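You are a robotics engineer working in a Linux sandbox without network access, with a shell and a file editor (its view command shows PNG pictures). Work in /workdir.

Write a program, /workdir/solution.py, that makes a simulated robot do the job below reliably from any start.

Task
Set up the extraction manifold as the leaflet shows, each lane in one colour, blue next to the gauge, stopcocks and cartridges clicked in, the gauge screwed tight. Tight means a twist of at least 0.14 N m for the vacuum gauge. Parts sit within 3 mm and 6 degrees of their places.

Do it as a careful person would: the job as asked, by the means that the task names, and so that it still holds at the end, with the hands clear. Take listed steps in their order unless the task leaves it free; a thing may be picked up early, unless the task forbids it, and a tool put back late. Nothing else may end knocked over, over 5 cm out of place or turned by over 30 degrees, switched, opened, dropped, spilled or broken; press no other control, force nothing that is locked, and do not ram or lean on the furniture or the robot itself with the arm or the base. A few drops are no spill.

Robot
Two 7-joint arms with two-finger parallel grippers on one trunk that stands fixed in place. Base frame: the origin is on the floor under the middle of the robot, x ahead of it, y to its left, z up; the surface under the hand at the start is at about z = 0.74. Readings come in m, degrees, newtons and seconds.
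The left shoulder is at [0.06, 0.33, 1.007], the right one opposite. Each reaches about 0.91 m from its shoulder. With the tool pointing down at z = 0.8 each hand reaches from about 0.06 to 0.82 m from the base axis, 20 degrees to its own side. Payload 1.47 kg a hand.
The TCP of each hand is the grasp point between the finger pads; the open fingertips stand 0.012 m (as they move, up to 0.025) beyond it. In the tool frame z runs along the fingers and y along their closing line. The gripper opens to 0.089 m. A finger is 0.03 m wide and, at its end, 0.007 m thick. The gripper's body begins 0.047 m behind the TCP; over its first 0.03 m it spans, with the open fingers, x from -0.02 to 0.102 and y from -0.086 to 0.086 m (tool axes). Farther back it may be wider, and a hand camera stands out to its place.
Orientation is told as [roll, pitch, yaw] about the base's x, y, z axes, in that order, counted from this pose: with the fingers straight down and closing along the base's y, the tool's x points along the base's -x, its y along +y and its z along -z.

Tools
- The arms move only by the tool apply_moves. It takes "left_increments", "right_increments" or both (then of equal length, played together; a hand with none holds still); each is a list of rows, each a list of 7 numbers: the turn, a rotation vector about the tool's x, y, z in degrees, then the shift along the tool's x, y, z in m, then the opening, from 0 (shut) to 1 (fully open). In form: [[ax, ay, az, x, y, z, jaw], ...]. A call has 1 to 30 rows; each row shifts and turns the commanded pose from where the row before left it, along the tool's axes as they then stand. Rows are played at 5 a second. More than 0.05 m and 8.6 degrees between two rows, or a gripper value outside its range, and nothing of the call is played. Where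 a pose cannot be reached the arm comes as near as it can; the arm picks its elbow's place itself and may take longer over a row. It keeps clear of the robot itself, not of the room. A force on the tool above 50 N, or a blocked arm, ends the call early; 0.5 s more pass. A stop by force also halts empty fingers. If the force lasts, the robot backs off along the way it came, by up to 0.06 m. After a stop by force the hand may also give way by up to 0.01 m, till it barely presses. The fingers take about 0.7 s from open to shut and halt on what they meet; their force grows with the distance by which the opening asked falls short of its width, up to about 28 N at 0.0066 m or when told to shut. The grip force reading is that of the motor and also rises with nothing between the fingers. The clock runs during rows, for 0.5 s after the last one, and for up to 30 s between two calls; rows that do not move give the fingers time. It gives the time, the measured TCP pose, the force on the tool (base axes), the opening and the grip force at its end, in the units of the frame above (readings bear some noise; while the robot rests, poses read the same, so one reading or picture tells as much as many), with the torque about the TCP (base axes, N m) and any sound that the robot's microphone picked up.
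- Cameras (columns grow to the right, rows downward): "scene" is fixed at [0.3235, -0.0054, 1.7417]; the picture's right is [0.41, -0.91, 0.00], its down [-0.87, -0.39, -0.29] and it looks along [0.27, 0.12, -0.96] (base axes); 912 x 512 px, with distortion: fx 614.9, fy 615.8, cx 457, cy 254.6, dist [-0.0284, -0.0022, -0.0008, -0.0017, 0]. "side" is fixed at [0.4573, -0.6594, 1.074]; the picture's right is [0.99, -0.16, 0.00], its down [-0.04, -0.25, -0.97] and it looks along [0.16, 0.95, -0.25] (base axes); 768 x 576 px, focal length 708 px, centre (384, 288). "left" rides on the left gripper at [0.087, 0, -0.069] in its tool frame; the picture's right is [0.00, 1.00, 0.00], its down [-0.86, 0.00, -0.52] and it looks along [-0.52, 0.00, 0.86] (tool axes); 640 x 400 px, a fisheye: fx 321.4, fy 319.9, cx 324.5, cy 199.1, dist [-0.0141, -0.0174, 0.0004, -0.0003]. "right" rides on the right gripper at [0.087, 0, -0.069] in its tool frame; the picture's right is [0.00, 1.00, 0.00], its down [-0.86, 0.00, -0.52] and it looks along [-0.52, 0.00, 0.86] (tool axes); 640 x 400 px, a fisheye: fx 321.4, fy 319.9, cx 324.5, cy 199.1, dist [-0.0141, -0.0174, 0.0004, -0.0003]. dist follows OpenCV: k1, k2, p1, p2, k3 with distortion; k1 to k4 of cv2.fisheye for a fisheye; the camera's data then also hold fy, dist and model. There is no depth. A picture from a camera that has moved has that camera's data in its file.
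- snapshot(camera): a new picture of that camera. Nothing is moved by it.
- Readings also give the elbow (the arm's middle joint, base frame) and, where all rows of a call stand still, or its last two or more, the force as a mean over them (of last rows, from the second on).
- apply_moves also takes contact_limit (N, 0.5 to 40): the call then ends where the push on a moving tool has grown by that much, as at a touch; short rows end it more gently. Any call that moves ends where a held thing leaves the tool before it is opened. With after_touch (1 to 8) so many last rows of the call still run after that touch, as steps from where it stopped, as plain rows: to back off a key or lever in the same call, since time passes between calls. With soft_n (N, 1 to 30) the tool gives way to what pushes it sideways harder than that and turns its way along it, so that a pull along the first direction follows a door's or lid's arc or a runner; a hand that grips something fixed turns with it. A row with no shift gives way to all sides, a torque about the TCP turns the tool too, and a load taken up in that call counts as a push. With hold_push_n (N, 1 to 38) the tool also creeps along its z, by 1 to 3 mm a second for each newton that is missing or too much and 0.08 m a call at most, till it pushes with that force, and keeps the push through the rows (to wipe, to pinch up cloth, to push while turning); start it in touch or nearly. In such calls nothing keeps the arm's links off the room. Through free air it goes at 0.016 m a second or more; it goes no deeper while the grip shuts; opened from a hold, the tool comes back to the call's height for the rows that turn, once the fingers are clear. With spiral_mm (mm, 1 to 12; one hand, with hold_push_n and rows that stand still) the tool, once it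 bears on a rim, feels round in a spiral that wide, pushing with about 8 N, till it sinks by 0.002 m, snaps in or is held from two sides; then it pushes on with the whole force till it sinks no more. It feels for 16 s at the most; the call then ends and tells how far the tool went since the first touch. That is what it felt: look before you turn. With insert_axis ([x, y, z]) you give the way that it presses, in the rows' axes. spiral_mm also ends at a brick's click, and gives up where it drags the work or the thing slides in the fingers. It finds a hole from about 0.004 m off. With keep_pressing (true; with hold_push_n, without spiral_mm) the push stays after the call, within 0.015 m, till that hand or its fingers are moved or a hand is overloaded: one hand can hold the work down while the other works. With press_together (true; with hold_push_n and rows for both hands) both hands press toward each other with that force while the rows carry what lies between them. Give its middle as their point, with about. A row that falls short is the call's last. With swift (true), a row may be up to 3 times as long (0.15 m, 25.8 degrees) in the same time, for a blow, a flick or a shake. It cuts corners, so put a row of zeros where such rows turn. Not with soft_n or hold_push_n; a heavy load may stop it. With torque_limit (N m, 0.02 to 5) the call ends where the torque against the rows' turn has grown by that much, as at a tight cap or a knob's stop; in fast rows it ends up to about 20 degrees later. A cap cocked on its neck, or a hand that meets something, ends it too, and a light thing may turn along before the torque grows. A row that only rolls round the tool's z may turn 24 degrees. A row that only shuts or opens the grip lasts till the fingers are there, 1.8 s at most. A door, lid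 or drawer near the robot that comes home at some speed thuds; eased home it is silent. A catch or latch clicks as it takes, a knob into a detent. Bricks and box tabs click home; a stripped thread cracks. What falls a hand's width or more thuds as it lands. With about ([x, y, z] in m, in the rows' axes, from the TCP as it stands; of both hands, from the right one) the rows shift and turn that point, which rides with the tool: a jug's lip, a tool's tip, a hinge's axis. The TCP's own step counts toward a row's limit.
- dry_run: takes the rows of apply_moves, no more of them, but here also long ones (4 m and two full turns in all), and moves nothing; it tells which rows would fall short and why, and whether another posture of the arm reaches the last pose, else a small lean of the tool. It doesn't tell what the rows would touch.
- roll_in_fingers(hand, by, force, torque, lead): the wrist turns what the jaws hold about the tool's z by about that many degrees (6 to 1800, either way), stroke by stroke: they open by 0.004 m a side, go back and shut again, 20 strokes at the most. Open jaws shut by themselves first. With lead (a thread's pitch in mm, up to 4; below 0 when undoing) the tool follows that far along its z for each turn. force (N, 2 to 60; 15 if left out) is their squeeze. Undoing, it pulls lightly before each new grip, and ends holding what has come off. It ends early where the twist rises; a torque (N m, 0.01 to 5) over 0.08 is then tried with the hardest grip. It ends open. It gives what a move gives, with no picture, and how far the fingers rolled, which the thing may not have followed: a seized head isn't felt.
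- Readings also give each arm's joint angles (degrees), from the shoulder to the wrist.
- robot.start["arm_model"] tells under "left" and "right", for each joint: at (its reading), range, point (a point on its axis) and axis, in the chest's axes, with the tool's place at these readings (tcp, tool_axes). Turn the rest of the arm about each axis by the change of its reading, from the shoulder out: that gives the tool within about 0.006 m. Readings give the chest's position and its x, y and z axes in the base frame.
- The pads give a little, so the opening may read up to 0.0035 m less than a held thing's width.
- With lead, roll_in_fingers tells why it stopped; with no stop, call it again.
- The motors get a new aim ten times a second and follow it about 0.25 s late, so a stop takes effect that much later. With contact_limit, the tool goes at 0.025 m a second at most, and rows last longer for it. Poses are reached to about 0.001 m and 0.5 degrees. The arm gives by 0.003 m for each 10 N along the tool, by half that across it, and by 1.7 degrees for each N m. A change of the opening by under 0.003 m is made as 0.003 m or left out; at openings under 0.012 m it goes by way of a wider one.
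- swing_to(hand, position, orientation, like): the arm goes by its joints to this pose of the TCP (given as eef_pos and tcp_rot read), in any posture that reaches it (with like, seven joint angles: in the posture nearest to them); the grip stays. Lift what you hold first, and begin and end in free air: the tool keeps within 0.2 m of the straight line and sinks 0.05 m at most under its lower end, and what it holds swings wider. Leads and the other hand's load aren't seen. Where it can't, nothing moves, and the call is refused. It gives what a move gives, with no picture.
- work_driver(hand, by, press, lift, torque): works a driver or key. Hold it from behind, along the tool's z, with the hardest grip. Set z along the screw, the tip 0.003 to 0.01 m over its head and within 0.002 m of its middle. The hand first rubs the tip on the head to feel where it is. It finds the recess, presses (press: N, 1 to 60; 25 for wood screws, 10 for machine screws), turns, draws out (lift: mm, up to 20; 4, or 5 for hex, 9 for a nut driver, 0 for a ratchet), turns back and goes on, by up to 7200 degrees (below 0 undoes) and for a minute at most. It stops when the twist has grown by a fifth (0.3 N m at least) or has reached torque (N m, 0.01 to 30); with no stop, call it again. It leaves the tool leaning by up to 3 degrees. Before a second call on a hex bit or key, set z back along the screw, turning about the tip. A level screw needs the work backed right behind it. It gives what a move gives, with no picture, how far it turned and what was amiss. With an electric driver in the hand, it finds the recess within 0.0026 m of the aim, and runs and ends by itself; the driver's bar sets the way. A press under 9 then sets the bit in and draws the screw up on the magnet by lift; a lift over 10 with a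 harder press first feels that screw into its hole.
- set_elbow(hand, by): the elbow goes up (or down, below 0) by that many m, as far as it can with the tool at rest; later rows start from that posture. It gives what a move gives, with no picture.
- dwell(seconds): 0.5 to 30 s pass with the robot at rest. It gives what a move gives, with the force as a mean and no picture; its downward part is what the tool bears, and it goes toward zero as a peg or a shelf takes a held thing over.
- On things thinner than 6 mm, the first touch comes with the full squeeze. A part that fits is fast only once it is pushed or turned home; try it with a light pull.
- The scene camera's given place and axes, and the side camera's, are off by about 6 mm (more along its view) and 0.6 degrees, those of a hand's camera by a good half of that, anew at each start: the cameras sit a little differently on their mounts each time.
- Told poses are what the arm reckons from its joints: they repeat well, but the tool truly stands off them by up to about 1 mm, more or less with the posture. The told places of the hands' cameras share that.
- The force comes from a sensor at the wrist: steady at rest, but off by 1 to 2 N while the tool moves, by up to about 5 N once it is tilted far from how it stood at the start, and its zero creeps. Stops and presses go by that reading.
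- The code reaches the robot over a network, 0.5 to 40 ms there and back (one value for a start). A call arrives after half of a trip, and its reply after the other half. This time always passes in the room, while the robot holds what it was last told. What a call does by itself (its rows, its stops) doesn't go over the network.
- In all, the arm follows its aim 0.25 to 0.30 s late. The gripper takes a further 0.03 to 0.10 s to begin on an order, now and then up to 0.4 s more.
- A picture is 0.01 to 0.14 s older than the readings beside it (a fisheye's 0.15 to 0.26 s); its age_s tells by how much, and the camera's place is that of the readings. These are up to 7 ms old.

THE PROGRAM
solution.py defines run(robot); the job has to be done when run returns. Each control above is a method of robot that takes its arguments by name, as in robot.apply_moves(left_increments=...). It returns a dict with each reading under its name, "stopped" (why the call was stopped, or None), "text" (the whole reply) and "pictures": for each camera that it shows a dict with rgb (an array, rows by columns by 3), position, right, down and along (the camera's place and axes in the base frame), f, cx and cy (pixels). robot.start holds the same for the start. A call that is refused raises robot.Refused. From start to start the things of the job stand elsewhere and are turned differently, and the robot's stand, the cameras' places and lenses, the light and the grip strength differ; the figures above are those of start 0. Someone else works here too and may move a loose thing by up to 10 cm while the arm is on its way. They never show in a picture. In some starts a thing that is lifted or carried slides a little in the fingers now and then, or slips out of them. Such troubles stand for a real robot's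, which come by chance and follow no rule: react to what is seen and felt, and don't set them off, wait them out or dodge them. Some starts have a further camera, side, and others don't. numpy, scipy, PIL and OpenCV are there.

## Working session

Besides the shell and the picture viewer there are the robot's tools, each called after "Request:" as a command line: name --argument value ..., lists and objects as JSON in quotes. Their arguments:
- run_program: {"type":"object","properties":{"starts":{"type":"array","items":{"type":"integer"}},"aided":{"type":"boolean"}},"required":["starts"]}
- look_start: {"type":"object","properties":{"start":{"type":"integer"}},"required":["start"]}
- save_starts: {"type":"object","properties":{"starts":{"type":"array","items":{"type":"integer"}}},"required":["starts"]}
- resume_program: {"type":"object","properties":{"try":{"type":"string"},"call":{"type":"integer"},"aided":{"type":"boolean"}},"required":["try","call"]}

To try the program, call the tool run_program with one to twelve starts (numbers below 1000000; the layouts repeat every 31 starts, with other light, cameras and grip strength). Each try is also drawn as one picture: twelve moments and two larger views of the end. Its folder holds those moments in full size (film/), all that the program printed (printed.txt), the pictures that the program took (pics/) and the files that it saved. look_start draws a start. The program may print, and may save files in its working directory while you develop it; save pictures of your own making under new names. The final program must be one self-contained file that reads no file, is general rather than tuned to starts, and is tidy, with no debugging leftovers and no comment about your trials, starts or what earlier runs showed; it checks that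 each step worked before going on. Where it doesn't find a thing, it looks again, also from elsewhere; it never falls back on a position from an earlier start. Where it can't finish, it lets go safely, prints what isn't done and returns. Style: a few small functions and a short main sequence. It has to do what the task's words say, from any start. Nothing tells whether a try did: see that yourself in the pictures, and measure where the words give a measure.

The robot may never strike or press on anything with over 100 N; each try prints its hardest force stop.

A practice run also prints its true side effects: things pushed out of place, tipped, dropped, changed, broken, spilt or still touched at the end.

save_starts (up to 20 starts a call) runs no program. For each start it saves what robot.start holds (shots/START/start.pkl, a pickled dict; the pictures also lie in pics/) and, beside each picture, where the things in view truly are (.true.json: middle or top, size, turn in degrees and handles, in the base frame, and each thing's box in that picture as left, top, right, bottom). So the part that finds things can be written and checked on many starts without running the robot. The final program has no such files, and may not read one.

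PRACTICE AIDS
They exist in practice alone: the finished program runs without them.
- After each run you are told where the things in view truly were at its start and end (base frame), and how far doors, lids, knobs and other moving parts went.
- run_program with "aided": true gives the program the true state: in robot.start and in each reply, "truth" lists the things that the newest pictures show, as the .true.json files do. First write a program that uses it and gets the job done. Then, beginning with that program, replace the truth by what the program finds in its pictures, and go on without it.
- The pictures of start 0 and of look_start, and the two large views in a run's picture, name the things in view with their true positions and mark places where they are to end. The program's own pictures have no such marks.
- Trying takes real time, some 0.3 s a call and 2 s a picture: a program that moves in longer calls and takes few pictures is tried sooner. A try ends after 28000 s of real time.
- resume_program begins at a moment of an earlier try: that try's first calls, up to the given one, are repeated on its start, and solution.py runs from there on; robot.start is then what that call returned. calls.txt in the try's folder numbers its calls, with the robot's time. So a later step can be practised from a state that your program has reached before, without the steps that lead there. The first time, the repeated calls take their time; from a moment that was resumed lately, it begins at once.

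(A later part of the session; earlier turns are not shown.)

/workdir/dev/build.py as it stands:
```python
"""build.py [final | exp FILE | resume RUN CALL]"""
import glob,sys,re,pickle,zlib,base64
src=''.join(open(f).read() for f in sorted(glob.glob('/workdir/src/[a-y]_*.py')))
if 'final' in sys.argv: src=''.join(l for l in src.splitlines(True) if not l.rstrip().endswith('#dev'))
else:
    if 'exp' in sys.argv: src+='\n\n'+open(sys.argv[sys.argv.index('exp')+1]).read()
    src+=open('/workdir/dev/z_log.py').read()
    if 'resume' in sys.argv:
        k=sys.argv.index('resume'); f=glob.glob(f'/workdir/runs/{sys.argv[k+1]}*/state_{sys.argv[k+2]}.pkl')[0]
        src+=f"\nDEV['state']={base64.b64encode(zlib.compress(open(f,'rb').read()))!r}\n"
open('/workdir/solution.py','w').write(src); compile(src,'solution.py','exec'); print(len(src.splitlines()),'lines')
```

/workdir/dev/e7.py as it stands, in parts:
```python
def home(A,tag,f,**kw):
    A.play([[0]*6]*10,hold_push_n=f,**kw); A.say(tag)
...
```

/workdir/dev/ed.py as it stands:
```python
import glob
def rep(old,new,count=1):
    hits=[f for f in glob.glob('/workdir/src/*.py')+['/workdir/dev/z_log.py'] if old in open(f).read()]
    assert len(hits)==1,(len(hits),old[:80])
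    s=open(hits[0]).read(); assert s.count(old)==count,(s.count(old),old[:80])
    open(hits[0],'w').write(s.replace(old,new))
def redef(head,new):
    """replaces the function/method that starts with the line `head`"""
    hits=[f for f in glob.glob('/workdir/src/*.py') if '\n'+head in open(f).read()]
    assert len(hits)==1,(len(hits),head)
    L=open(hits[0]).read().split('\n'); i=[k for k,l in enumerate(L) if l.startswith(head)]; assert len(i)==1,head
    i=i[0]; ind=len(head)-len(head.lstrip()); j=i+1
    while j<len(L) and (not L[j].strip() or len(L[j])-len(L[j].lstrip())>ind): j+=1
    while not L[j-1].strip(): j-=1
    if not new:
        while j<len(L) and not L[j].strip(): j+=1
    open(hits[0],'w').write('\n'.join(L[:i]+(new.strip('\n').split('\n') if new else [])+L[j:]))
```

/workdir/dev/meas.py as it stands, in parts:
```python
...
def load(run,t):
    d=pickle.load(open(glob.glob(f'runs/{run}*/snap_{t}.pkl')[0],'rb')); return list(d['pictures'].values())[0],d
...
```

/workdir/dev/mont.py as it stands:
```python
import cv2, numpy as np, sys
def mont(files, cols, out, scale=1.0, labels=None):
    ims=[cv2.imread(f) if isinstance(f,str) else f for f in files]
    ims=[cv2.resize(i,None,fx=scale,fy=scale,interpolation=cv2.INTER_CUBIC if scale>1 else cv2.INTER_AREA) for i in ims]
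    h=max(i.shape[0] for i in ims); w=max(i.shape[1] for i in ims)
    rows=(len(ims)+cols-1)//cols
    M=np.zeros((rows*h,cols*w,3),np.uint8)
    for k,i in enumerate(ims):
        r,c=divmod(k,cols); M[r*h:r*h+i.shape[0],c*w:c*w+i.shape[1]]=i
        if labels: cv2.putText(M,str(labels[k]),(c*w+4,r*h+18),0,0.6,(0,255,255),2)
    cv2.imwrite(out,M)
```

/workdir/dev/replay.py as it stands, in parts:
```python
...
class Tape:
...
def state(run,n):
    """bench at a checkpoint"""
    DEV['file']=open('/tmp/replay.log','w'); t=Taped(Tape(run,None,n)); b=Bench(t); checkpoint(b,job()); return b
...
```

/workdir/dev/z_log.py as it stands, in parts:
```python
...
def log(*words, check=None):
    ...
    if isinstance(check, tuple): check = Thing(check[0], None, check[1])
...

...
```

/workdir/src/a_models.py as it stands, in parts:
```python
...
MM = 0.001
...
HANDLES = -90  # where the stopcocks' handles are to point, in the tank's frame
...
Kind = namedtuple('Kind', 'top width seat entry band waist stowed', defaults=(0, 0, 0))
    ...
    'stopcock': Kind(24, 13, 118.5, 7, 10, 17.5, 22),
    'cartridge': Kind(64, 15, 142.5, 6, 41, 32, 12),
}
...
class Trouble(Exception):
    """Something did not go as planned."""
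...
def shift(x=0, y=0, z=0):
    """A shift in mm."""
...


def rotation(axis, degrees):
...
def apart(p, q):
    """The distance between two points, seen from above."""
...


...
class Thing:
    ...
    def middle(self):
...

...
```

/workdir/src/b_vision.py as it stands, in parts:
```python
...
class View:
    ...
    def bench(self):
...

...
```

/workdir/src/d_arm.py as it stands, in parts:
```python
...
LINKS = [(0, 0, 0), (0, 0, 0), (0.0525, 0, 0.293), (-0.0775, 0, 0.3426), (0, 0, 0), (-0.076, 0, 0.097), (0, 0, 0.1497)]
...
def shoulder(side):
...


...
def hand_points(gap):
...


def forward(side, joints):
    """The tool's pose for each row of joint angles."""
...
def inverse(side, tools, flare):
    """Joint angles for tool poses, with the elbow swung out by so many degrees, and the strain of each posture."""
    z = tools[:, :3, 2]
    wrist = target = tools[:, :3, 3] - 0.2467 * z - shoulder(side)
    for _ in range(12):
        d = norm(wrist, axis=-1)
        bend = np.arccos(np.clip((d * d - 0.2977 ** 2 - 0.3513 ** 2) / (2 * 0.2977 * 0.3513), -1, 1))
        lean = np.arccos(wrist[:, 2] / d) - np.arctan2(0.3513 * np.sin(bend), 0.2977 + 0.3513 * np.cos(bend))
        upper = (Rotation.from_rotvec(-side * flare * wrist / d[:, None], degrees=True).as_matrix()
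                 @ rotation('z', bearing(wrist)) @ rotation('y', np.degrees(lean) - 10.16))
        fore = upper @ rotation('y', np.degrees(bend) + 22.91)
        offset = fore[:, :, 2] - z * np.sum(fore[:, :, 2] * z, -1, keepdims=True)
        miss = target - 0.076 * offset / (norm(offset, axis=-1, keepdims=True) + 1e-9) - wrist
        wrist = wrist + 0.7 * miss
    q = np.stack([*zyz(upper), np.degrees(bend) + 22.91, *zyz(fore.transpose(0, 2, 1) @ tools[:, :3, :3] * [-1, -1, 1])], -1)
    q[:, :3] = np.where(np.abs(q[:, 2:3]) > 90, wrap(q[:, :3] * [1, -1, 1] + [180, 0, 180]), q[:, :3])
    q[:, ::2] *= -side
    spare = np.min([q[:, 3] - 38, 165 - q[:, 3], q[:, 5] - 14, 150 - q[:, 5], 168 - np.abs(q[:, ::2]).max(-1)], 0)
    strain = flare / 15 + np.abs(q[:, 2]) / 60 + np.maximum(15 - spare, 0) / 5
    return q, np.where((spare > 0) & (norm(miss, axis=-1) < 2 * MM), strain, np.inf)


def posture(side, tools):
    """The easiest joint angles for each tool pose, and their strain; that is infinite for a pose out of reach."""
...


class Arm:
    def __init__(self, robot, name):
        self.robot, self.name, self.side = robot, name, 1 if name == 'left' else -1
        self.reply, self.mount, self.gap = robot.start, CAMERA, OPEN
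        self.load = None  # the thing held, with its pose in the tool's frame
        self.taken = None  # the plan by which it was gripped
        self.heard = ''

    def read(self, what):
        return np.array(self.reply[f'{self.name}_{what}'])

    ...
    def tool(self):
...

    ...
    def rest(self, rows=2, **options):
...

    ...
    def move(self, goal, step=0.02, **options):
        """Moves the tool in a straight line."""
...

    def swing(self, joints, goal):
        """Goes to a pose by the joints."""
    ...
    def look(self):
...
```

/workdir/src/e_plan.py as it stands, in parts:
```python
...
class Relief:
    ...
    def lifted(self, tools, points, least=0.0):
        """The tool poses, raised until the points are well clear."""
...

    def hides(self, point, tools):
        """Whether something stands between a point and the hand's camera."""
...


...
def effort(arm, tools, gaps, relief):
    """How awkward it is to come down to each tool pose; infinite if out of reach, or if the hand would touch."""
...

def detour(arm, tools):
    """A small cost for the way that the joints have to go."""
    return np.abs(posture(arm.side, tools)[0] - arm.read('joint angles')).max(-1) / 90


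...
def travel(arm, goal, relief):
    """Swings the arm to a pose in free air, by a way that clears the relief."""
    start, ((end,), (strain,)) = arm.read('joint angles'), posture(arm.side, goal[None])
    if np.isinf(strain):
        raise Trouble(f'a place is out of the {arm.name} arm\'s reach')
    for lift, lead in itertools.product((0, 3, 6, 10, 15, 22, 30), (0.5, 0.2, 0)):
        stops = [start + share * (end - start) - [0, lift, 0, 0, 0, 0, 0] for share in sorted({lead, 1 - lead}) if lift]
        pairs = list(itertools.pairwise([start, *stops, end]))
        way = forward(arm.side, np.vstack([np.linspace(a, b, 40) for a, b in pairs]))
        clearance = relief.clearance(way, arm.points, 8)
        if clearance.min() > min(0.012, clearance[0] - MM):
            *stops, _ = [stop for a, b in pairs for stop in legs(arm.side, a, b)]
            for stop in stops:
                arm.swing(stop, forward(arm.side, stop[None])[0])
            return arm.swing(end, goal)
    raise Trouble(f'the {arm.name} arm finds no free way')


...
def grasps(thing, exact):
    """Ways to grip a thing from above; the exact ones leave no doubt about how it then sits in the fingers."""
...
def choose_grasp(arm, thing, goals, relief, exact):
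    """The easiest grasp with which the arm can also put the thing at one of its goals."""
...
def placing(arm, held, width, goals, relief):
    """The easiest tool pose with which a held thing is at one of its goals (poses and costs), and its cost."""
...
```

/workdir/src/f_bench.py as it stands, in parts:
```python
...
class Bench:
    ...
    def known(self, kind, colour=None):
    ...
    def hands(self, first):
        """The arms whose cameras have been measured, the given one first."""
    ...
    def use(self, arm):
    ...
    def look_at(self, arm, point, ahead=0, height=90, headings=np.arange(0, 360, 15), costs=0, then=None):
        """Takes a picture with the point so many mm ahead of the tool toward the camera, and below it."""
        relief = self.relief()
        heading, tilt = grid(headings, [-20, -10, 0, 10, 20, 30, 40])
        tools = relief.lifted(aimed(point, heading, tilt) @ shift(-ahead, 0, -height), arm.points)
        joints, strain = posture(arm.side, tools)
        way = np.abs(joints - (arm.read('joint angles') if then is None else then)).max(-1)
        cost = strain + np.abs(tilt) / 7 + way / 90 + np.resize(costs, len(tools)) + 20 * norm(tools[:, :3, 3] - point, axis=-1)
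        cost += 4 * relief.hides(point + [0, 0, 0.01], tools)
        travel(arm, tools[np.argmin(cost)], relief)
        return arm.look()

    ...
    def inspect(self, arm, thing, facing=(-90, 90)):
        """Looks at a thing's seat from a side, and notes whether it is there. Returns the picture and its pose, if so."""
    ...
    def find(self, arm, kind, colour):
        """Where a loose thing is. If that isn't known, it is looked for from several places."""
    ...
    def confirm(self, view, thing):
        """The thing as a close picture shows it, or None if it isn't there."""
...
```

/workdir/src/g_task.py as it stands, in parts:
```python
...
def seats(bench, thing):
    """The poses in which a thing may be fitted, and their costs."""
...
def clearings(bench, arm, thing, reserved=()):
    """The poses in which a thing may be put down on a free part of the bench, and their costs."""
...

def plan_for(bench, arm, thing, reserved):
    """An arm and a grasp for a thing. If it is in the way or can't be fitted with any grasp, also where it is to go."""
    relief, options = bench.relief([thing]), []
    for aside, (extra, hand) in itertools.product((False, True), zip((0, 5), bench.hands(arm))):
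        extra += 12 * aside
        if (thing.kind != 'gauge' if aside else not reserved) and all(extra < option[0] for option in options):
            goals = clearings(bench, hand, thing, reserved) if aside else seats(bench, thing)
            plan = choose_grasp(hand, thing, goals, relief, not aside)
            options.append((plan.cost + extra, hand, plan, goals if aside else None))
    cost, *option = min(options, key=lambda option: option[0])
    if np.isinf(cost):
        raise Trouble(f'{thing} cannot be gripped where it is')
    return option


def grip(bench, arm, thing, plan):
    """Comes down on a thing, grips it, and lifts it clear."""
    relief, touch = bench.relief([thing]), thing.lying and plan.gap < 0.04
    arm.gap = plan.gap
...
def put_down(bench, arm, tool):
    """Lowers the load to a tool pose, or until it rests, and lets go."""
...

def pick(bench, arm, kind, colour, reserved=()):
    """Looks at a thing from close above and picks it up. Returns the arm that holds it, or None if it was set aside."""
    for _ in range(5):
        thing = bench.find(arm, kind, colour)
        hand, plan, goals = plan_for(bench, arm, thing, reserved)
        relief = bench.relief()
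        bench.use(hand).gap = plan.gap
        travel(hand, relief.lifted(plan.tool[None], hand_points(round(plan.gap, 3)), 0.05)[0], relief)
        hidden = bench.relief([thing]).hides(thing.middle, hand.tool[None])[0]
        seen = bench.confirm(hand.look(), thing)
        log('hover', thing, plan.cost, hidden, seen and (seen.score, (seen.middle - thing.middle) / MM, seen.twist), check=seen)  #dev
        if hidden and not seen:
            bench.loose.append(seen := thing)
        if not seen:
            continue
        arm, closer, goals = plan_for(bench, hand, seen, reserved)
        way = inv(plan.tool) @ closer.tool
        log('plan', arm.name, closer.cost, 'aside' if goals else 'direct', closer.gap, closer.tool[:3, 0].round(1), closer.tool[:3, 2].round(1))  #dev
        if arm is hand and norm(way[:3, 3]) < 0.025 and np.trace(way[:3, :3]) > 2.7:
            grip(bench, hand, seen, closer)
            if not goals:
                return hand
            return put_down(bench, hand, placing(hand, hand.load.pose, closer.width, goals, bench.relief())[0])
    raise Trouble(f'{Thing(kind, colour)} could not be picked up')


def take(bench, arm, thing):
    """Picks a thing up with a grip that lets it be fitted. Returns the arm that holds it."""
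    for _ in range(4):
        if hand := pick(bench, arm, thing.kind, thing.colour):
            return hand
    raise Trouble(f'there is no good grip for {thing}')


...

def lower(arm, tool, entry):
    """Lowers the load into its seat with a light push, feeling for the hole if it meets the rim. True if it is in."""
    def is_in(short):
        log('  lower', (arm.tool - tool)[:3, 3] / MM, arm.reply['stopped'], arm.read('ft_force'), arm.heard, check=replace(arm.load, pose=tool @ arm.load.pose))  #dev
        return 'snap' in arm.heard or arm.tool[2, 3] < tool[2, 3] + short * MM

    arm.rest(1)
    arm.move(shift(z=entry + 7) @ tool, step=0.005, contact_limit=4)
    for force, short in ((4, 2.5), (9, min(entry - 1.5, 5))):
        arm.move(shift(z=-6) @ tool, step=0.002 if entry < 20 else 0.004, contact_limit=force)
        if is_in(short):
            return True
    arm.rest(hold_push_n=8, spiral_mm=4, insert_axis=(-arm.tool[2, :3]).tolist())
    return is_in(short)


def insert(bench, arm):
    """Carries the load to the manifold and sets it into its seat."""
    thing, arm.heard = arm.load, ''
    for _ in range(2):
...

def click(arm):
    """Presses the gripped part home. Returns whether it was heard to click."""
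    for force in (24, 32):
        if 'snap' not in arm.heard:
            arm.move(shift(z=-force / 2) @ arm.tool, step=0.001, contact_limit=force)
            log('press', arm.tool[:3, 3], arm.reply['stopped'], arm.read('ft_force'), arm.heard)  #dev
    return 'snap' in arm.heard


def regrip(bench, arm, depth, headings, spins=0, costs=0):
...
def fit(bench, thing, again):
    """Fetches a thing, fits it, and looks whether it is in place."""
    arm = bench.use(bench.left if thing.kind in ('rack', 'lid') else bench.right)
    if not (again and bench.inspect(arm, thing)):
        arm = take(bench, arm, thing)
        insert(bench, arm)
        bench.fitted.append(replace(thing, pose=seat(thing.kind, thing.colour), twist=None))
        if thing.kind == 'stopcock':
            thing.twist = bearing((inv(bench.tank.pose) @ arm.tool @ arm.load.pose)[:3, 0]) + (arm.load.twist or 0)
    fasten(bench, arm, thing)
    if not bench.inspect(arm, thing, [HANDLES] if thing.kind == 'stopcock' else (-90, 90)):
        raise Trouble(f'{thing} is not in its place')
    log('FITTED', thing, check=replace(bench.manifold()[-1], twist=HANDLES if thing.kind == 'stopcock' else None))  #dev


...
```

```bash
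cd /workdir/dev && cat > v9.py <<'E'
from replay import *
for run in ('017_start26','016_start4'):
  t=Tape(run); c=0
  for i,(n,k,r) in enumerate(t.tape):
    if isinstance(r,str):
        c+=1
        if c in (2,4,5): continue
        for j in (i-1,i):
            n,k,r=t.tape[j]
            if n=='swing_to': print(j+1+t.base,np.round(k['position'],3),np.round(k['orientation']),np.round(k['like']), r if isinstance(r,str) else (np.round(r['right_joint angles']),r['right_elbow']))
        print()
print(t.start['arm_model']['right'])
E
python3 v9.py
```

```text
491 [0.306 0.051 1.072] [  -7.    7. -168.] [ 57. -13.   0. 116.   0.  67.  44.] (array([ 56., -13.,   1., 116.,   0.,  67.,  44.]), [0.05, -0.343, 1.3041])
492 [0.339 0.119 1.026] [-38.  78.  90.] [ 82.  49.   0.  63. -61. 125. 132.] it found no way there; nothing moved

551 [0.331 0.026 1.005] [  37.  -19. -105.] [ 68.   2.   4. 114. -39.  82.   2.] (array([ 56.,   2.,  16., 114., -39.,  82.,   2.]), [0.0828, -0.271, 1.298])
552 [0.333 0.107 1.049] [ 65. -79. -83.] [ 87.  17.   0. 111. -78.  98. -40.] it found no way there; nothing moved

650 [0.33  0.027 1.003] [  37.  -19. -105.] [ 68.   3.   4. 113. -38.  83.   3.] (array([ 56.,   3.,  16., 113., -39.,  83.,   3.]), [0.084, -0.2679, 1.297])
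651 [0.333 0.108 1.043] [ 65. -79. -83.] [ 87.  18.   0. 111. -77.  98. -40.] it found no way there; nothing moved

268 [0.317 0.11  0.946] [ 10.  10. 177.] [ 63.  13.   3. 104. -15.  70.  75.] (array([ 62.,  13.,   3., 104., -14.,  70.,  75.]), [0.112, -0.2251, 1.2811])
269 [0.36  0.13  0.939] [ 28.  66. 171.] [ 79.  41.   1.  82. -56. 101. 120.] it found no way there; nothing moved

{'at': [78.55, -36.03, -46.99, 126.52, -25.91, 80.84, -137.97], 'range': [[-175.0, 175.0], [-116.0, 118.0], [-175.0, 175.0], [-3.0, 181.0], [-175.0, 175.0], [-95.0, 178.0], [-175.0, 175.0]], 'point': [[0.06, -0.33, 0.0], [0.06, -0.33, 0.0], [0.0258, -0.4989, 0.2369], [0.0691, -0.4782, 0.258], [0.3512, -0.2695, 0.2725], [0.3512, -0.2695, 0.2725], [0.4078, -0.2187, 0.1756]], 'axis': [[0.0, 0.0, 1.0], [-0.9801, 0.1986, 0.0], [-0.1168, -0.5765, 0.8087], [-0.5511, 0.715, 0.4301], [0.7335, 0.6609, -0.1587], [-0.6695, 0.7428, -0.0014], [0.0013, -0.0007, -1.0]], 'slides': [False, False, False, False, False, False, False], 'tcp': [0.408, -0.2188, 0.0258], 'tool_axes': [[-1.0, 0.0, -0.0013], [0.0, 1.0, -0.0007], [0.0013, -0.0007, -1.0]]}
```

```bash
cd /workdir/dev && cat > v10.py <<'E'
from replay import *
def chain(side,q):
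    R,p=np.eye(3),shoulder(side); P=[]
    for axis,angle,link in zip('zyzyzyz',q,LINKS):
        R=R@rotation(axis,-side*angle if axis=='z' else angle); p=p+R@link; P.append(p)
    return np.array(P)
ok=[];bad=[]
for d in sorted(glob.glob('/workdir/runs/0*')):
    if not os.path.exists(d+'/tape.pkl'): continue
    start,tape=pickle.load(open(d+'/tape.pkl','rb'))
    for n,k,r in tape:
        if n!='swing_to' or 'like' not in k: continue
        side=1 if k['hand']=='left' else -1
        P=chain(side,k['like'] if isinstance(r,str) else r[k['hand']+'_joint angles'])*[1,-side,1]
        (bad if isinstance(r,str) else ok).append((os.path.basename(d),P))
for d,P in bad: print('BAD',d,'elbow',P[2],'wrist',P[3],'flange',P[5],'tcp',P[6])
def dist(P): return np.hypot(*np.linspace(P[2],P[3],20)[:,:2].T).min()
ok.sort(key=lambda o:np.hypot(*o[1][3,:2]))
for d,P in ok[:14]: print('ok',d,'elbow',P[2],'wrist',P[3],'flange',P[5],'tcp',P[6])
E
python3 v10.py | uniq | cut -c1-140 | awk 'NR<=8 || /^ok/'; cd ..; python3 -c "
from PIL import Image; im=Image.open('runs/017_start26/film.png'); print(im.size)"; ls runs/017_start26/film
```

```text
BAD 016_start4 elbow [ 0.103 -0.103  1.195] wrist [0.161 0.222 1.075] flange [0.252 0.219 0.993] tcp [0.36  0.13  0.939]
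BAD 017_start26 elbow [ 0.095 -0.078  1.161] wrist [0.143 0.266 1.107] flange [0.247 0.235 1.049] tcp [0.339 0.119 1.026]
BAD 017_start26 elbow [ 0.096 -0.076  1.158] wrist [0.144 0.268 1.106] flange [0.248 0.236 1.049] tcp [0.339 0.119 1.026]
BAD 017_start26 elbow [ 0.067 -0.193  1.271] wrist [0.085 0.122 1.117] flange [0.191 0.151 1.061] tcp [0.333 0.107 1.049]
BAD 017_start26 elbow [ 0.069 -0.175  1.261] wrist [0.088 0.144 1.115] flange [0.195 0.164 1.058] tcp [0.334 0.109 1.044]
BAD 017_start26 elbow [ 0.068 -0.182  1.265] wrist [0.085 0.128 1.102] flange [0.19  0.154 1.043] tcp [0.333 0.11  1.032]
BAD 017_start26 elbow [ 0.068 -0.188  1.268] wrist [0.085 0.126 1.112] flange [0.19  0.153 1.055] tcp [0.333 0.108 1.043]
ok 017_start26 elbow [ 0.071 -0.205  1.277] wrist [0.083 0.036 1.022] flange [0.189 0.071 0.971] tcp [0.338 0.065 0.992]
ok 016_start26 elbow [ 0.072 -0.254  1.294] wrist [ 0.103 -0.017  1.037] flange [0.193 0.041 0.976] tcp [0.339 0.074 0.986]
ok 016_start26 elbow [ 0.082 -0.205  1.276] wrist [ 0.103 -0.015  0.982] flange [0.192 0.031 0.91 ] tcp [0.338 0.064 0.911]
ok 016_start26 elbow [ 0.071 -0.261  1.296] wrist [ 0.103 -0.019  1.043] flange [0.194 0.039 0.984] tcp [0.34  0.072 0.995]
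ok 017_start26 elbow [ 0.077 -0.228  1.286] wrist [0.11  0.032 1.052] flange [0.214 0.044 0.987] tcp [ 0.356 -0.001  0.983]
ok 017_start26 elbow [ 0.064 -0.294  1.302] wrist [0.118 0.016 1.145] flange [0.216 0.047 1.078] tcp [0.356 0.004 1.048]
ok 015_start0 elbow [ 0.092 -0.178  1.261] wrist [0.118 0.02  0.972] flange [0.213 0.054 0.901] tcp [0.363 0.063 0.901]
ok 017_start26 elbow [ 0.057 -0.316  1.304] wrist [ 0.136 -0.002  1.168] flange [0.228 0.022 1.09 ] tcp [ 0.353 -0.039  1.033]
ok 017_start26 elbow [ 0.076 -0.252  1.294] wrist [0.129 0.048 1.118] flange [0.232 0.065 1.052] tcp [0.369 0.01  1.032]
ok 016_start4 elbow [ 0.078 -0.136  1.232] wrist [0.096 0.105 0.976] flange [0.193 0.144 0.911] tcp [0.343 0.145 0.911]
ok 015_start0 elbow [ 0.086 -0.234  1.288] wrist [0.148 0.037 1.073] flange [0.238 0.066 0.995] tcp [0.38  0.032 0.96 ]
ok 017_start26 elbow [ 0.075 -0.274  1.299] wrist [0.154 0.022 1.128] flange [0.247 0.029 1.047] tcp [ 0.368 -0.044  0.999]
ok 016_start26 elbow [ 0.067 -0.3    1.303] wrist [ 0.185 -0.016  1.133] flange [0.254 0.014 1.036] tcp [ 0.355 -0.043  0.94 ]
ok 017_start26 elbow [ 0.082 -0.271  1.298] wrist [0.187 0.055 1.217] flange [0.252 0.086 1.118] tcp [0.33  0.026 1.004]
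(1280, 1000)
00_0s.png
01_39s.png
02_79s.png
03_119s.png
04_172s.png
05_238s.png
06_298s.png
07_493s.png
08_677s.png
09_834s.png
10_953s.png
11_1094s.png
```

View /workdir/runs/017_start26/film.png

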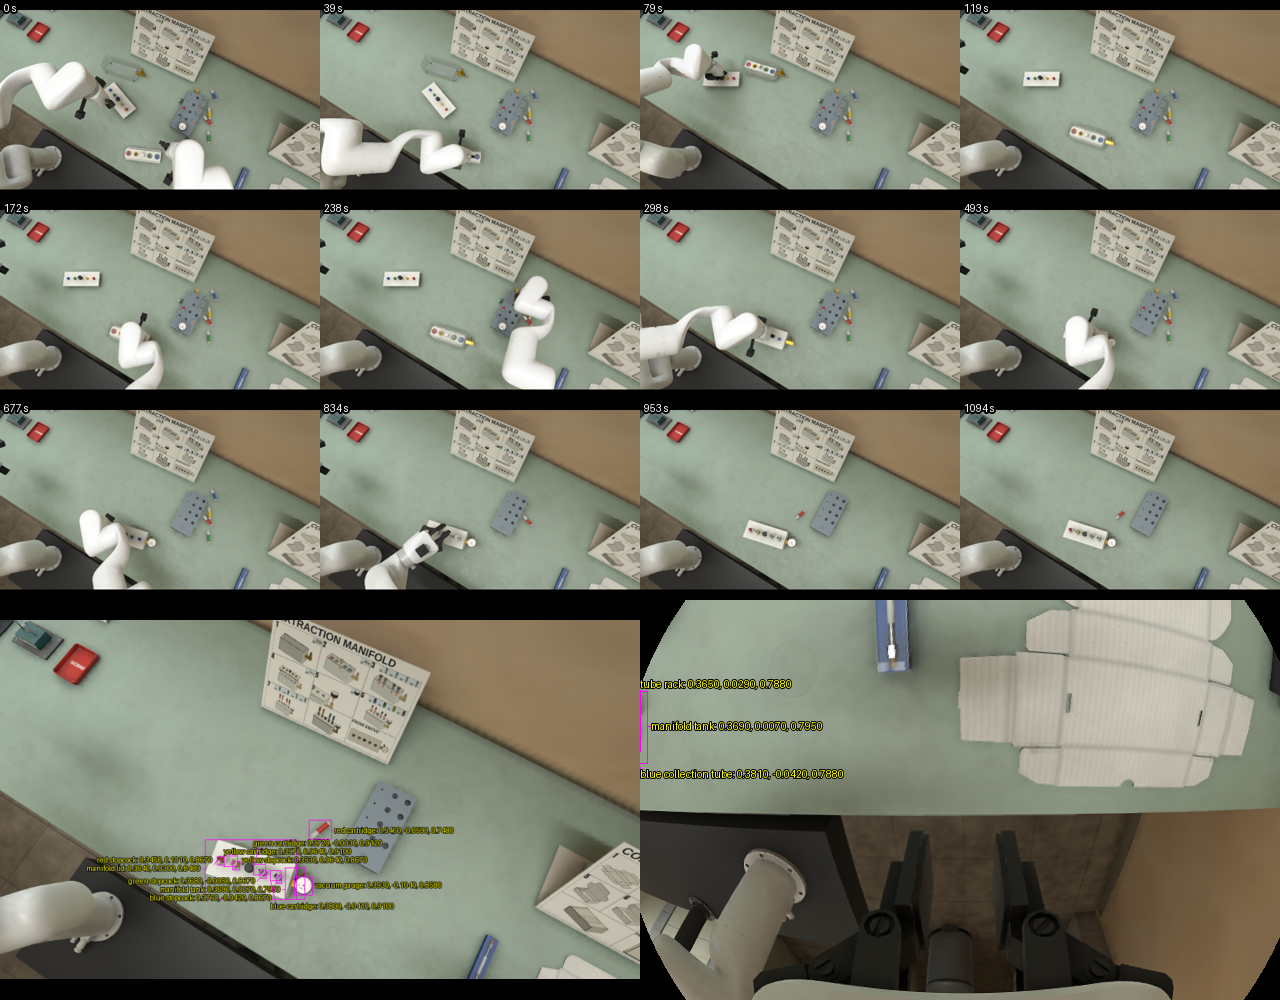

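```bash
cd /workdir && python3 - <<'E'
import sys; sys.path.insert(0,'dev')
from ed import *
rep("""    spare = np.min([q[:, 3] - 38, 165 - q[:, 3], q[:, 5] - 14, 150 - q[:, 5], 168 - np.abs(q[:, ::2]).max(-1)], 0)
""","""    room = (apart(wrist + shoulder(side), shoulder(-side)) - 0.245) / (3 * MM)  # from the other arm
    spare = np.min([q[:, 3] - 38, 165 - q[:, 3], q[:, 5] - 14, 150 - q[:, 5], 168 - np.abs(q[:, ::2]).max(-1), room], 0)
""")
rep("""        self.heard = ''

    def read""","""        self.heard = ''
        self.shunned = []  # the joint angles of postures that led to trouble

    def read""")
redef('def detour(','''
def detour(arm, tools, then=None):
    """A cost for the way that the joints have to go, and for postures like those that led to trouble."""
    joints = posture(arm.side, tools)[0]
    cost = np.abs(joints - (arm.read('joint angles') if then is None else then)).max(-1) / 90
    return cost + sum(6 * (np.abs(joints - shunned).max(-1) < 30) for shunned in arm.shunned)
''')
rep("""            for stop in stops:
                arm.swing(stop, forward(arm.side, stop[None])[0])
            return arm.swing(end, goal)
    raise""","""            arm.shunned.append(end)
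            for stop in stops:
                arm.swing(stop, forward(arm.side, stop[None])[0])
            arm.swing(end, goal)
            return arm.shunned.pop()
    arm.shunned.append(end)
    raise""")
rep("""        joints, strain = posture(arm.side, tools)
        way = np.abs(joints - (arm.read('joint angles') if then is None else then)).max(-1)
        cost = strain + np.abs(tilt) / 7 + way / 90 + np.resize(costs, len(tools)) + 20 * norm(tools[:, :3, 3] - point, axis=-1)
        cost += 4 * relief.hides(point + [0, 0, 0.01], tools)
""","""        cost = posture(arm.side, tools)[1] + detour(arm, tools, then) + np.abs(tilt) / 7 + np.resize(costs, len(tools))
        cost += 20 * norm(tools[:, :3, 3] - point, axis=-1) + 4 * relief.hides(point + [0, 0, 0.01], tools)
""")
rep("Kind(64, 15, 142.5, 6, 41, 32, 12)","Kind(64, 15, 142.5, 8, 41, 32, 12)")
redef('def lower(','''
def lower(arm, tool, entry):
    """Lowers the load into its seat with a light push, feeling for the hole if it meets the rim. True if it is in."""
    def short():
        log('  lower', (arm.tool - tool)[:3, 3] / MM, arm.reply['stopped'], arm.read('ft_force'), arm.heard, check=replace(arm.load, pose=tool @ arm.load.pose))  #dev
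        return (arm.tool[2, 3] - tool[2, 3]) / MM

    def push(force):
        arm.move(shift(z=-6) @ tool, step=0.002 if entry < 20 else 0.004, contact_limit=force)
        return short()

    arm.rest(1)
    arm.move(shift(z=entry + 7) @ tool, step=0.005, contact_limit=4)
    touch = push(4)
    if touch < 2.5 or push(9) < max(4.5, min(touch - 1.5, 7)):
        return True
    arm.rest(hold_push_n=8, spiral_mm=4, insert_axis=(-arm.tool[2, :3]).tolist())
    return short() < 5 or 'snap' in arm.heard
''')
redef('def click(','''
def click(arm):
    """Presses the gripped part home. Returns whether it was heard to click."""
    for force in (24, 32):
        arm.move(shift(z=-force / 2) @ arm.tool, step=0.001, contact_limit=force)
        log('press', arm.tool[:3, 3], arm.reply['stopped'], arm.read('ft_force'), arm.heard)  #dev
        if 'snap' in arm.heard:
            return True
''')
E
cd dev; cat u14.py; cat > v11.py <<'E'
from replay import *
b=state('016_start4',198)
t=b.known('stopcock','green'); print(t.twist,t.middle,[ (str(x),x.middle.round(3),x.lying) for x in b.loose if apart(x.middle,t.middle)<0.08])
relief=b.relief([t])
for arm in (b.right,b.left):
    tools,widths,gaps,costs=map(np.array,zip(*grasps(t,True)))
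    e=effort(arm,tools,gaps,relief); print(len(e),np.isfinite(e).sum(),np.isfinite(posture(arm.side,tools)[1]).sum())
E
python3 v11.py
```

```text
from fake import *
for n in ([int(a) for a in sys.argv[1:]] or range(31)):
    b=true_bench(n); b.loose=[t for t in b.loose if t.kind!='rack']; b.fitted=[Thing('rack',None,seat('rack'))]
    b.left.mount=b.right.mount=CAMERA.copy(); t0=time.time()
    lid=[t for t in b.loose if t.kind=='lid']; cs,rs=zip(*(tank_route(b,m) for m in ([],lid,lid+[t for t in b.loose if t.lying]))); k=np.argmin(np.add(cs,(0,4,12))); route=rs[k]
    print(np.round(cs),k,'%.0fs'%(time.time()-t0),end=' ')
    if route: b.tank.pose=pose(route[-1])@b.tank.pose
    b.loose=[t for t in b.loose if t.kind in PARTS[1:]]; b.fitted+=[Thing(k,None,seat(k)) for k in('lid','gauge')]
    out=[]
    for kind in PARTS[1:]:
      for c in ('green','yellow','blue','red'):
        r=b.relief(); cs=[]
        for tw in ((80,280) if kind=='stopcock' else (None,)):
            t=Thing(kind,c,flat(0.5,-0.2,0,0)@laid(kind,TABLE),1,tw)
            p=min((p for p in grasps(t,True) if p.tool[0,0]>0),key=lambda p:p.cost); 
            cs.append(placing(b.right,inv(p.tool)@t.pose,p.width,seats(b,t),r)[1]); cs[-1]=cs[-1] if np.isfinite(cs[-1]) else -placing(b.left,inv(p.tool)@t.pose,p.width,seats(b,t),r)[1]
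        out.append('/'.join('%.0f'%x for x in cs)); b.fitted.append(Thing(kind,c,seat(kind,c),0,-90 if kind=='stopcock' else None))
    print(n,len(route),b.tank.pose[:2,3].round(2),round(bearing(b.tank.pose[:3,0])),*out)
280 [ 0.685 -0.027  0.746] [('the yellow stopcock', array([ 0.75 , -0.011,  0.746]), np.True_), ('the red cartridge', array([ 0.643, -0.093,  0.793]), np.False_), ('the green stopcock', array([ 0.685, -0.027,  0.746]), np.True_)]
4 0 4
4 0 0
```

```bash
cd /workdir && python3 - <<'E'
import sys; sys.path.insert(0,'dev')
from ed import *
redef('def plan_for(','''
def plan_for(bench, arm, thing, reserved):
    """An arm and a grasp for a thing. If it is in the way or can't be fitted with any grasp, also where it is to go."""
    relief, options = bench.relief([thing]), []
    for aside, (extra, hand) in itertools.product((False, True), zip((0, 5), bench.hands(arm))):
        extra += 12 * aside
        if (thing.kind != 'gauge' if aside else not reserved) and all(extra < option[0] for option in options):
            goals = clearings(bench, hand, thing, reserved) if aside else seats(bench, thing)
            plan = choose_grasp(hand, thing, goals, relief, not aside)
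            options.append((plan.cost + extra, hand, plan, goals if aside else None))
    return min(options, key=lambda option: option[0])[1:]


def hover(bench, arm, plan):
    relief = bench.relief()
    bench.use(arm).gap = plan.gap
    travel(arm, relief.lifted(plan.tool[None], hand_points(round(plan.gap, 3)), 0.05)[0], relief)
''')
redef('def pick(','''
def pick(bench, arm, kind, colour, reserved=()):
    """Looks at a thing from close above and picks it up. Returns the arm that holds it, or None if it was set aside."""
    for looks in range(5):
        thing = bench.find(arm, kind, colour)
        arm, plan, goals = plan_for(bench, arm, thing, reserved)
        if np.isinf(plan.cost):
            log('no grip', thing, check=thing)  #dev
            bench.confirm(bench.look_at(bench.use(arm), thing.middle, headings=np.arange(0, 90, 15) + 90 * looks), thing)
            continue
        hover(bench, arm, plan)
        hidden = bench.relief([thing]).hides(thing.middle, arm.tool[None])[0]
        seen = bench.confirm(arm.look(), thing)
        log('hover', thing, plan.cost, hidden, seen and (seen.score, (seen.middle - thing.middle) / MM, seen.twist), check=seen)  #dev
        if hidden and not seen:
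            bench.loose.append(seen := thing)
        if not seen:
            continue
        hand, closer, goals = plan_for(bench, arm, seen, reserved)
        if np.isinf(closer.cost):
            continue
        log('plan', hand.name, closer.cost, 'aside' if goals else 'direct', closer.gap, closer.tool[:3, 0].round(1), closer.tool[:3, 2].round(1))  #dev
        way = inv(plan.tool) @ closer.tool
        if hand is not arm or norm(way[:3, 3]) > 0.025 or np.trace(way[:3, :3]) < 2.7:
            if looks < 2 or apart(seen.middle, thing.middle) > 5 * MM:
                continue
            hover(bench, hand, closer)
        grip(bench, hand, seen, closer)
        if not goals:
            return hand
        return put_down(bench, hand, placing(hand, hand.load.pose, closer.width, goals, bench.relief())[0])
    raise Trouble(f'{Thing(kind, colour)} could not be picked up')
''')
rep("""    if not (again and bench.inspect(arm, thing)):
        arm = take""","""    if not (again and bench.inspect(arm, thing)):
        below = Thing('stopcock', thing.colour, twist=HANDLES)
        if again and thing.kind == 'cartridge' and not bench.inspect(arm, below):
            fit(bench, below, False)
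        arm = take""")
E
cd dev; time python3 u14.py 2>&1 | cut -c1-110
```

```text
[7. 7. 7.] 0 2s 0 2 [0.36 0.  ] -73 3/-7 4/6 6/5 3/3 1 1 1 1
[6. 6. 6.] 0 2s 1 2 [0.36 0.01] -75 3/6 4/6 5/5 3/3 1 1 1 1
[5. 5. 5.] 0 2s 2 2 [0.36 0.05] -81 3/6 4/-2 4/3 3/4 1 1 1 2
[4. 4. 4.] 0 2s 3 2 [ 0.47 -0.02] -108 2/5 3/2 2/2 2/4 1 1 1 2
[5. 5. 5.] 0 2s 4 2 [0.4  0.02] -90 3/6 4/-1 3/3 3/4 1 1 1 2
[7. 7. 7.] 0 2s 5 2 [ 0.36 -0.01] -74 3/6 3/7 5/5 3/3 1 1 1 1
[5. 5. 5.] 0 2s 6 2 [0.4  0.02] -90 3/6 4/-1 3/3 3/4 1 1 1 2
[4. 4. 3.] 0 1s 7 1 [ 0.44 -0.02] 14 5/4 3/2 2/3 3/2 1 1 1 1
[7. 7. 7.] 0 2s 8 1 [0.42 0.1 ] 108 3/-3 3/1 3/4 3/1 1 1 2 1
[5. 5. 5.] 0 2s 9 2 [ 0.42 -0.  ] -97 3/5 4/-1 2/3 3/3 1 1 1 2
[5. 5. 5.] 0 2s 10 1 [0.4  0.02] -90 2/5 4/-1 3/3 3/4 1 1 1 2
[4. 4. 4.] 0 1s 11 2 [0.45 0.  ] -113 2/4 6/4 2/2 2/3 1 1 1 3
[3. 3. 3.] 0 1s 12 0 [0.47 0.09] 99 3/-4 3/1 3/3 3/1 1 1 2 1
[5. 5. 5.] 0 1s 13 2 [0.4  0.02] -90 2/5 4/-1 3/3 3/4 1 1 1 2
[5. 5. 5.] 0 1s 14 1 [0.42 0.07] -109 2/3 -3/-1 2/2 5/3 1 1 1 4
[5. 5. 5.] 0 1s 15 1 [0.39 0.03] -88 3/6 4/-2 3/3 3/4 1 1 1 2
[4. 4. 4.] 0 1s 16 2 [0.48 0.02] -110 2/4 5/5 2/2 2/4 1 1 1 3
[6. 6. 6.] 0 1s 17 1 [0.36 0.01] 102 3/11 3/2 3/3 3/2 1 1 1 1
[5. 5. 5.] 0 1s 18 2 [0.4  0.05] -97 2/4 6/-1 2/2 3/4 1 1 1 4
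[5. 5. 5.] 0 2s 19 1 [0.42 0.09] -102 2/4 -3/-1 2/2 5/4 1 1 1 6
[1. 1. 1.] 0 1s 20 0 [0.41 0.05] 72 7/7 3/2 4/2 3/2 1 1 4 1
[5. 5. 5.] 0 2s 21 2 [0.42 0.  ] -95 3/6 4/-1 3/3 3/4 1 1 1 2
[5. 5. 5.] 0 1s 22 2 [0.4  0.02] 89 3/-4 3/2 3/5 3/2 1 1 2 1
[5. 5. 5.] 0 1s 23 2 [0.4  0.01] 88 3/-4 3/2 3/3 3/2 1 1 2 1
[5. 5. 5.] 0 1s 24 2 [0.4  0.02] 90 4/-4 3/2 3/4 3/2 1 1 2 1
[7. 7. 7.] 0 1s 25 1 [0.44 0.07] -66 9/8 4/7 8/4 3/3 1 1 1 1
[28.  6.  6.] 1 3s 26 1 [0.36 0.01] -78 3/6 4/-2 4/4 3/3 1 1 1 2
[36.  5.  5.] 1 7s 27 2 [0.4  0.01] -92 3/6 4/-1 3/3 3/4 1 1 1 2
[2. 2. 2.] 0 1s 28 0 [ 0.45 -0.06] -1 5/4 3/1 2/3 3/2 1 1 1 1
[6. 6. 6.] 0 1s 29 1 [0.36 0.  ] 104 3/-3 3/2 3/3 3/2 1 1 1 1
[5. 5. 5.] 0 1s 30 1 [0.4 0.1] -103 2/4 -3/-1 2/2 6/4 1 1 1 -1
real	1m5.074s
user	1m4.418s
sys	0m0.739s
```

```bash
cd /workdir && python3 dev/build.py
```

```text
1514 lines
```

Request:
run_program --starts '[32,34,38,40]' --aided true

```text
start 32: the program ran to its end; ended at 800 s after 466 calls; force stops 0; side effects: none; picture: runs/018_start32/film.png
truly, at the start (base frame, m): manifold tank middle [0.702, 0.179, 0.795], turned -75.0 degrees; tube rack middle [0.467, 0.127, 0.778], turned 15.0 degrees; manifold lid middle [0.481, 0.324, 0.768], turned -179.0 degrees; red collection tube middle [0.705, -0.074, 0.78], turned 92.0 degrees; yellow collection tube middle [0.613, -0.076, 0.78], turned 92.0 degrees; green collection tube middle [0.751, -0.072, 0.78], turned 92.0 degrees; blue collection tube middle [0.659, -0.075, 0.78], turned 92.0 degrees; red stopcock middle [0.653, 0.005, 0.77], turned -88.0 degrees; red cartridge middle [0.658, -0.035, 0.781], turned 92.0 degrees; yellow stopcock middle [0.745, 0.008, 0.77], turned -88.0 degrees; yellow cartridge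 middle [0.704, -0.034, 0.781], turned 92.0 degrees; green stopcock middle [0.699, 0.006, 0.77], turned -88.0 degrees; green cartridge middle [0.56, -0.138, 0.748], turned 143.0 degrees; blue stopcock middle [0.593, 0.033, 0.746], turned -122.0 degrees; blue cartridge middle [0.718, -0.128, 0.748], turned -2.0 degrees; vacuum gauge middle [0.562, -0.038, 0.78], turned -88.0 degrees
truly, at the end (base frame, m): manifold tank middle [0.363, -0.011, 0.795], turned -74.0 degrees; tube rack middle [0.356, 0.012, 0.788], turned -75.0 degrees; manifold lid middle [0.358, 0.011, 0.848], turned -74.0 degrees; red collection tube middle [0.337, 0.082, 0.788], turned 168.0 degrees; yellow collection tube middle [0.347, 0.045, 0.788], turned -131.0 degrees; green collection tube middle [0.365, -0.021, 0.788], turned -172.0 degrees; blue collection tube middle [0.375, -0.058, 0.788], turned 107.0 degrees; red stopcock middle [0.335, 0.08, 0.867], turned -74.0 degrees; red cartridge middle [0.339, 0.082, 0.91], turned 122.0 degrees; yellow stopcock middle [0.345, 0.043, 0.867], turned -73.0 degrees; yellow cartridge middle [0.349, 0.044, 0.91], turned 81.0 degrees; green stopcock middle [0.364, -0.024, 0.867], turned -76.0 degrees; green cartridge middle [0.368, -0.023, 0.91], turned 160.0 degrees; blue stopcock middle [0.374, -0.061, 0.867], turned -73.0 degrees; blue cartridge middle [0.378, -0.06, 0.91], turned -41.0 degrees; vacuum gauge middle [0.394, -0.12, 0.858], turned -78.0 degrees
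The manifold is set up.

start 34: the program ran to its end; ended at 861 s after 532 calls; force stops 0; side effects: none; picture: runs/018_start34/film.png
truly, at the start (base frame, m): manifold tank middle [0.739, 0.178, 0.795], turned -108.0 degrees; tube rack middle [0.498, 0.168, 0.778], turned -41.0 degrees; manifold lid middle [0.841, 0.392, 0.768], turned 0.0 degrees; red collection tube middle [0.708, -0.167, 0.78], turned 93.0 degrees; yellow collection tube middle [0.616, -0.172, 0.78], turned 93.0 degrees; green collection tube middle [0.754, -0.165, 0.78], turned 93.0 degrees; blue collection tube middle [0.662, -0.17, 0.78], turned 93.0 degrees; red stopcock middle [0.655, -0.09, 0.77], turned -87.0 degrees; red cartridge middle [0.66, -0.13, 0.781], turned 93.0 degrees; yellow stopcock middle [0.767, -0.049, 0.745], turned 51.0 degrees; yellow cartridge middle [0.706, -0.128, 0.781], turned 93.0 degrees; green stopcock middle [0.706, -0.054, 0.745], turned 107.0 degrees; green cartridge middle [0.614, -0.132, 0.781], turned 93.0 degrees; blue stopcock middle [0.63, 0.004, 0.745], turned -50.0 degrees; blue cartridge middle [0.791, -0.099, 0.748], turned 77.0 degrees; vacuum gauge middle [0.565, -0.134, 0.78], turned -87.0 degrees
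truly, at the end (base frame, m): manifold tank middle [0.473, -0.031, 0.795], turned -108.0 degrees; tube rack middle [0.48, -0.007, 0.788], turned -108.0 degrees; manifold lid middle [0.48, -0.008, 0.848], turned -108.0 degrees; red collection tube middle [0.502, 0.062, 0.788], turned 56.0 degrees; yellow collection tube middle [0.491, 0.026, 0.788], turned 61.0 degrees; green collection tube middle [0.469, -0.04, 0.788], turned 164.0 degrees; blue collection tube middle [0.457, -0.077, 0.788], turned 59.0 degrees; red stopcock middle [0.655, -0.09, 0.77], turned -87.0 degrees; red cartridge middle [0.66, -0.13, 0.781], turned 93.0 degrees; yellow stopcock middle [0.767, -0.049, 0.745], turned 51.0 degrees; yellow cartridge middle [0.706, -0.127, 0.781], turned 93.0 degrees; green stopcock middle [0.366, 0.033, 0.745], turned 90.0 degrees; green cartridge middle [0.615, -0.132, 0.781], turned 93.0 degrees; blue stopcock middle [0.63, 0.004, 0.745], turned -50.0 degrees; blue cartridge middle [0.791, -0.099, 0.748], turned 77.0 degrees; vacuum gauge middle [0.438, -0.138, 0.858], turned -126.0 degrees
Trouble: the left arm refused a move: it found no way there; nothing moved.
Trouble: the fingers met something on their way to the green stopcock.
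Trouble: there is no good grip for the green stopcock.
Trouble: there is no good grip for the green stopcock.
Trouble: there is no good grip for the green stopcock.
Trouble: there is no good grip for the green stopcock.
Trouble: there is no good grip for the green stopcock.
Stopped: gave up on the green stopcock. Not fitted: the green stopcock, the yellow stopcock, the blue stopcock, the red stopcock, the blue cartridge, the green cartridge, the yellow cartridge, the red cartridge

start 38: the program ran to its end; ended at 926 s after 572 calls; force stops 0; side effects: none; picture: runs/018_start38/film.png
truly, at the start (base frame, m): manifold tank middle [0.543, 0.121, 0.795], turned 14.0 degrees; tube rack middle [0.422, -0.028, 0.778], turned 4.0 degrees; manifold lid middle [0.634, 0.295, 0.768], turned 6.0 degrees; red collection tube middle [0.688, -0.185, 0.78], turned 90.0 degrees; yellow collection tube middle [0.596, -0.185, 0.78], turned 90.0 degrees; green collection tube middle [0.734, -0.185, 0.78], turned 90.0 degrees; blue collection tube middle [0.642, -0.185, 0.78], turned 90.0 degrees; red stopcock middle [0.657, -0.066, 0.745], turned 10.0 degrees; red cartridge middle [0.642, -0.145, 0.781], turned 90.0 degrees; yellow stopcock middle [0.769, -0.091, 0.746], turned 167.0 degrees; yellow cartridge middle [0.611, -0.246, 0.748], turned -34.0 degrees; green stopcock middle [0.76, -0.062, 0.745], turned -128.0 degrees; green cartridge middle [0.596, -0.145, 0.781], turned 90.0 degrees; blue stopcock middle [0.592, -0.051, 0.745], turned -59.0 degrees; blue cartridge middle [0.737, -0.246, 0.748], turned 38.0 degrees; vacuum gauge middle [0.546, -0.145, 0.78], turned -90.0 degrees
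truly, at the end (base frame, m): manifold tank middle [0.46, -0.03, 0.795], turned 13.0 degrees; tube rack middle [0.438, -0.033, 0.788], turned 13.0 degrees; manifold lid middle [0.439, -0.034, 0.848], turned 13.0 degrees; red collection tube middle [0.368, -0.05, 0.788], turned 58.0 degrees; yellow collection tube middle [0.404, -0.041, 0.788], turned 178.0 degrees; green collection tube middle [0.473, -0.025, 0.788], turned -155.0 degrees; blue collection tube middle [0.51, -0.016, 0.788], turned -5.0 degrees; red stopcock middle [0.657, -0.066, 0.745], turned 10.0 degrees; red cartridge middle [0.638, -0.144, 0.781], turned 91.0 degrees; yellow stopcock middle [0.405, -0.046, 0.867], turned 10.0 degrees; yellow cartridge middle [0.611, -0.246, 0.748], turned -34.0 degrees; green stopcock middle [0.473, -0.03, 0.867], turned 11.0 degrees; green cartridge middle [0.592, -0.145, 0.781], turned 91.0 degrees; blue stopcock middle [0.592, -0.051, 0.745], turned -59.0 degrees; blue cartridge middle [0.737, -0.246, 0.748], turned 38.0 degrees; vacuum gauge middle [0.57, -0.004, 0.858], turned 22.0 degrees
Trouble: there is no good grip for the yellow stopcock.
Trouble: the blue stopcock could not be picked up.
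Trouble: the blue stopcock could not be picked up.
Trouble: the blue stopcock could not be picked up.
Trouble: the blue stopcock could not be picked up.
Trouble: the blue stopcock could not be picked up.
Trouble: the blue stopcock could not be picked up.
Stopped: gave up on the blue stopcock. Not fitted: the blue stopcock, the red stopcock, the blue cartridge, the green cartridge, the yellow cartridge, the red cartridge

start 40: the program ran to its end; ended at 636 s after 352 calls; force stops 0; side effects: none; picture: runs/018_start40/film.png
truly, at the start (base frame, m): manifold tank middle [0.723, 0.246, 0.795], turned -97.0 degrees; tube rack middle [0.477, 0.224, 0.778], turned -148.0 degrees; manifold lid middle [0.548, 0.456, 0.768], turned -100.0 degrees; red collection tube middle [0.688, -0.035, 0.78], turned 90.0 degrees; yellow collection tube middle [0.596, -0.035, 0.78], turned 90.0 degrees; green collection tube middle [0.734, -0.035, 0.78], turned 90.0 degrees; blue collection tube middle [0.642, -0.035, 0.78], turned 90.0 degrees; red stopcock middle [0.695, -0.124, 0.751], turned -112.0 degrees; red cartridge middle [0.665, -0.126, 0.748], turned -120.0 degrees; yellow stopcock middle [0.775, 0.062, 0.745], turned 27.0 degrees; yellow cartridge middle [0.688, 0.005, 0.781], turned 90.0 degrees; green stopcock middle [0.684, 0.045, 0.77], turned -90.0 degrees; green cartridge middle [0.575, -0.103, 0.748], turned 106.0 degrees; blue stopcock middle [0.592, 0.045, 0.77], turned -90.0 degrees; blue cartridge middle [0.872, -0.101, 0.748], turned 152.0 degrees; vacuum gauge middle [0.546, 0.005, 0.78], turned -90.0 degrees
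truly, at the end (base frame, m): manifold tank middle [0.43, -0.021, 0.795], turned -97.0 degrees; tube rack middle [0.434, 0.004, 0.788], turned -97.0 degrees; manifold lid middle [0.434, 0.003, 0.848], turned -97.0 degrees; red collection tube middle [0.442, 0.077, 0.788], turned 99.0 degrees; yellow collection tube middle [0.437, 0.039, 0.788], turned 25.0 degrees; green collection tube middle [0.429, -0.031, 0.788], turned 159.0 degrees; blue collection tube middle [0.424, -0.069, 0.788], turned 109.0 degrees; red stopcock middle [0.695, -0.124, 0.751], turned -112.0 degrees; red cartridge middle [0.665, -0.126, 0.748], turned -120.0 degrees; yellow stopcock middle [0.775, 0.062, 0.745], turned 27.0 degrees; yellow cartridge middle [0.688, 0.005, 0.781], turned 90.0 degrees; green stopcock middle [0.426, -0.032, 0.867], turned -93.0 degrees; green cartridge middle [0.528, -0.119, 0.748], turned -93.0 degrees; blue stopcock middle [0.592, 0.045, 0.77], turned -90.0 degrees; blue cartridge middle [0.872, -0.101, 0.748], turned 152.0 degrees; vacuum gauge middle [0.417, -0.133, 0.858], turned -117.0 degrees
Trouble: the green stopcock does not go into its seat.
Trouble: a place is out of the right arm's reach.
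Trouble: a place is out of the right arm's reach.
Trouble: a place is out of the right arm's reach.
Trouble: a place is out of the right arm's reach.
Trouble: a place is out of the right arm's reach.
Trouble: a place is out of the right arm's reach.
Stopped: gave up on the yellow stopcock. Not fitted: the yellow stopcock, the blue stopcock, the red stopcock, the blue cartridge, the green cartridge, the yellow cartridge, the red cartridge
```

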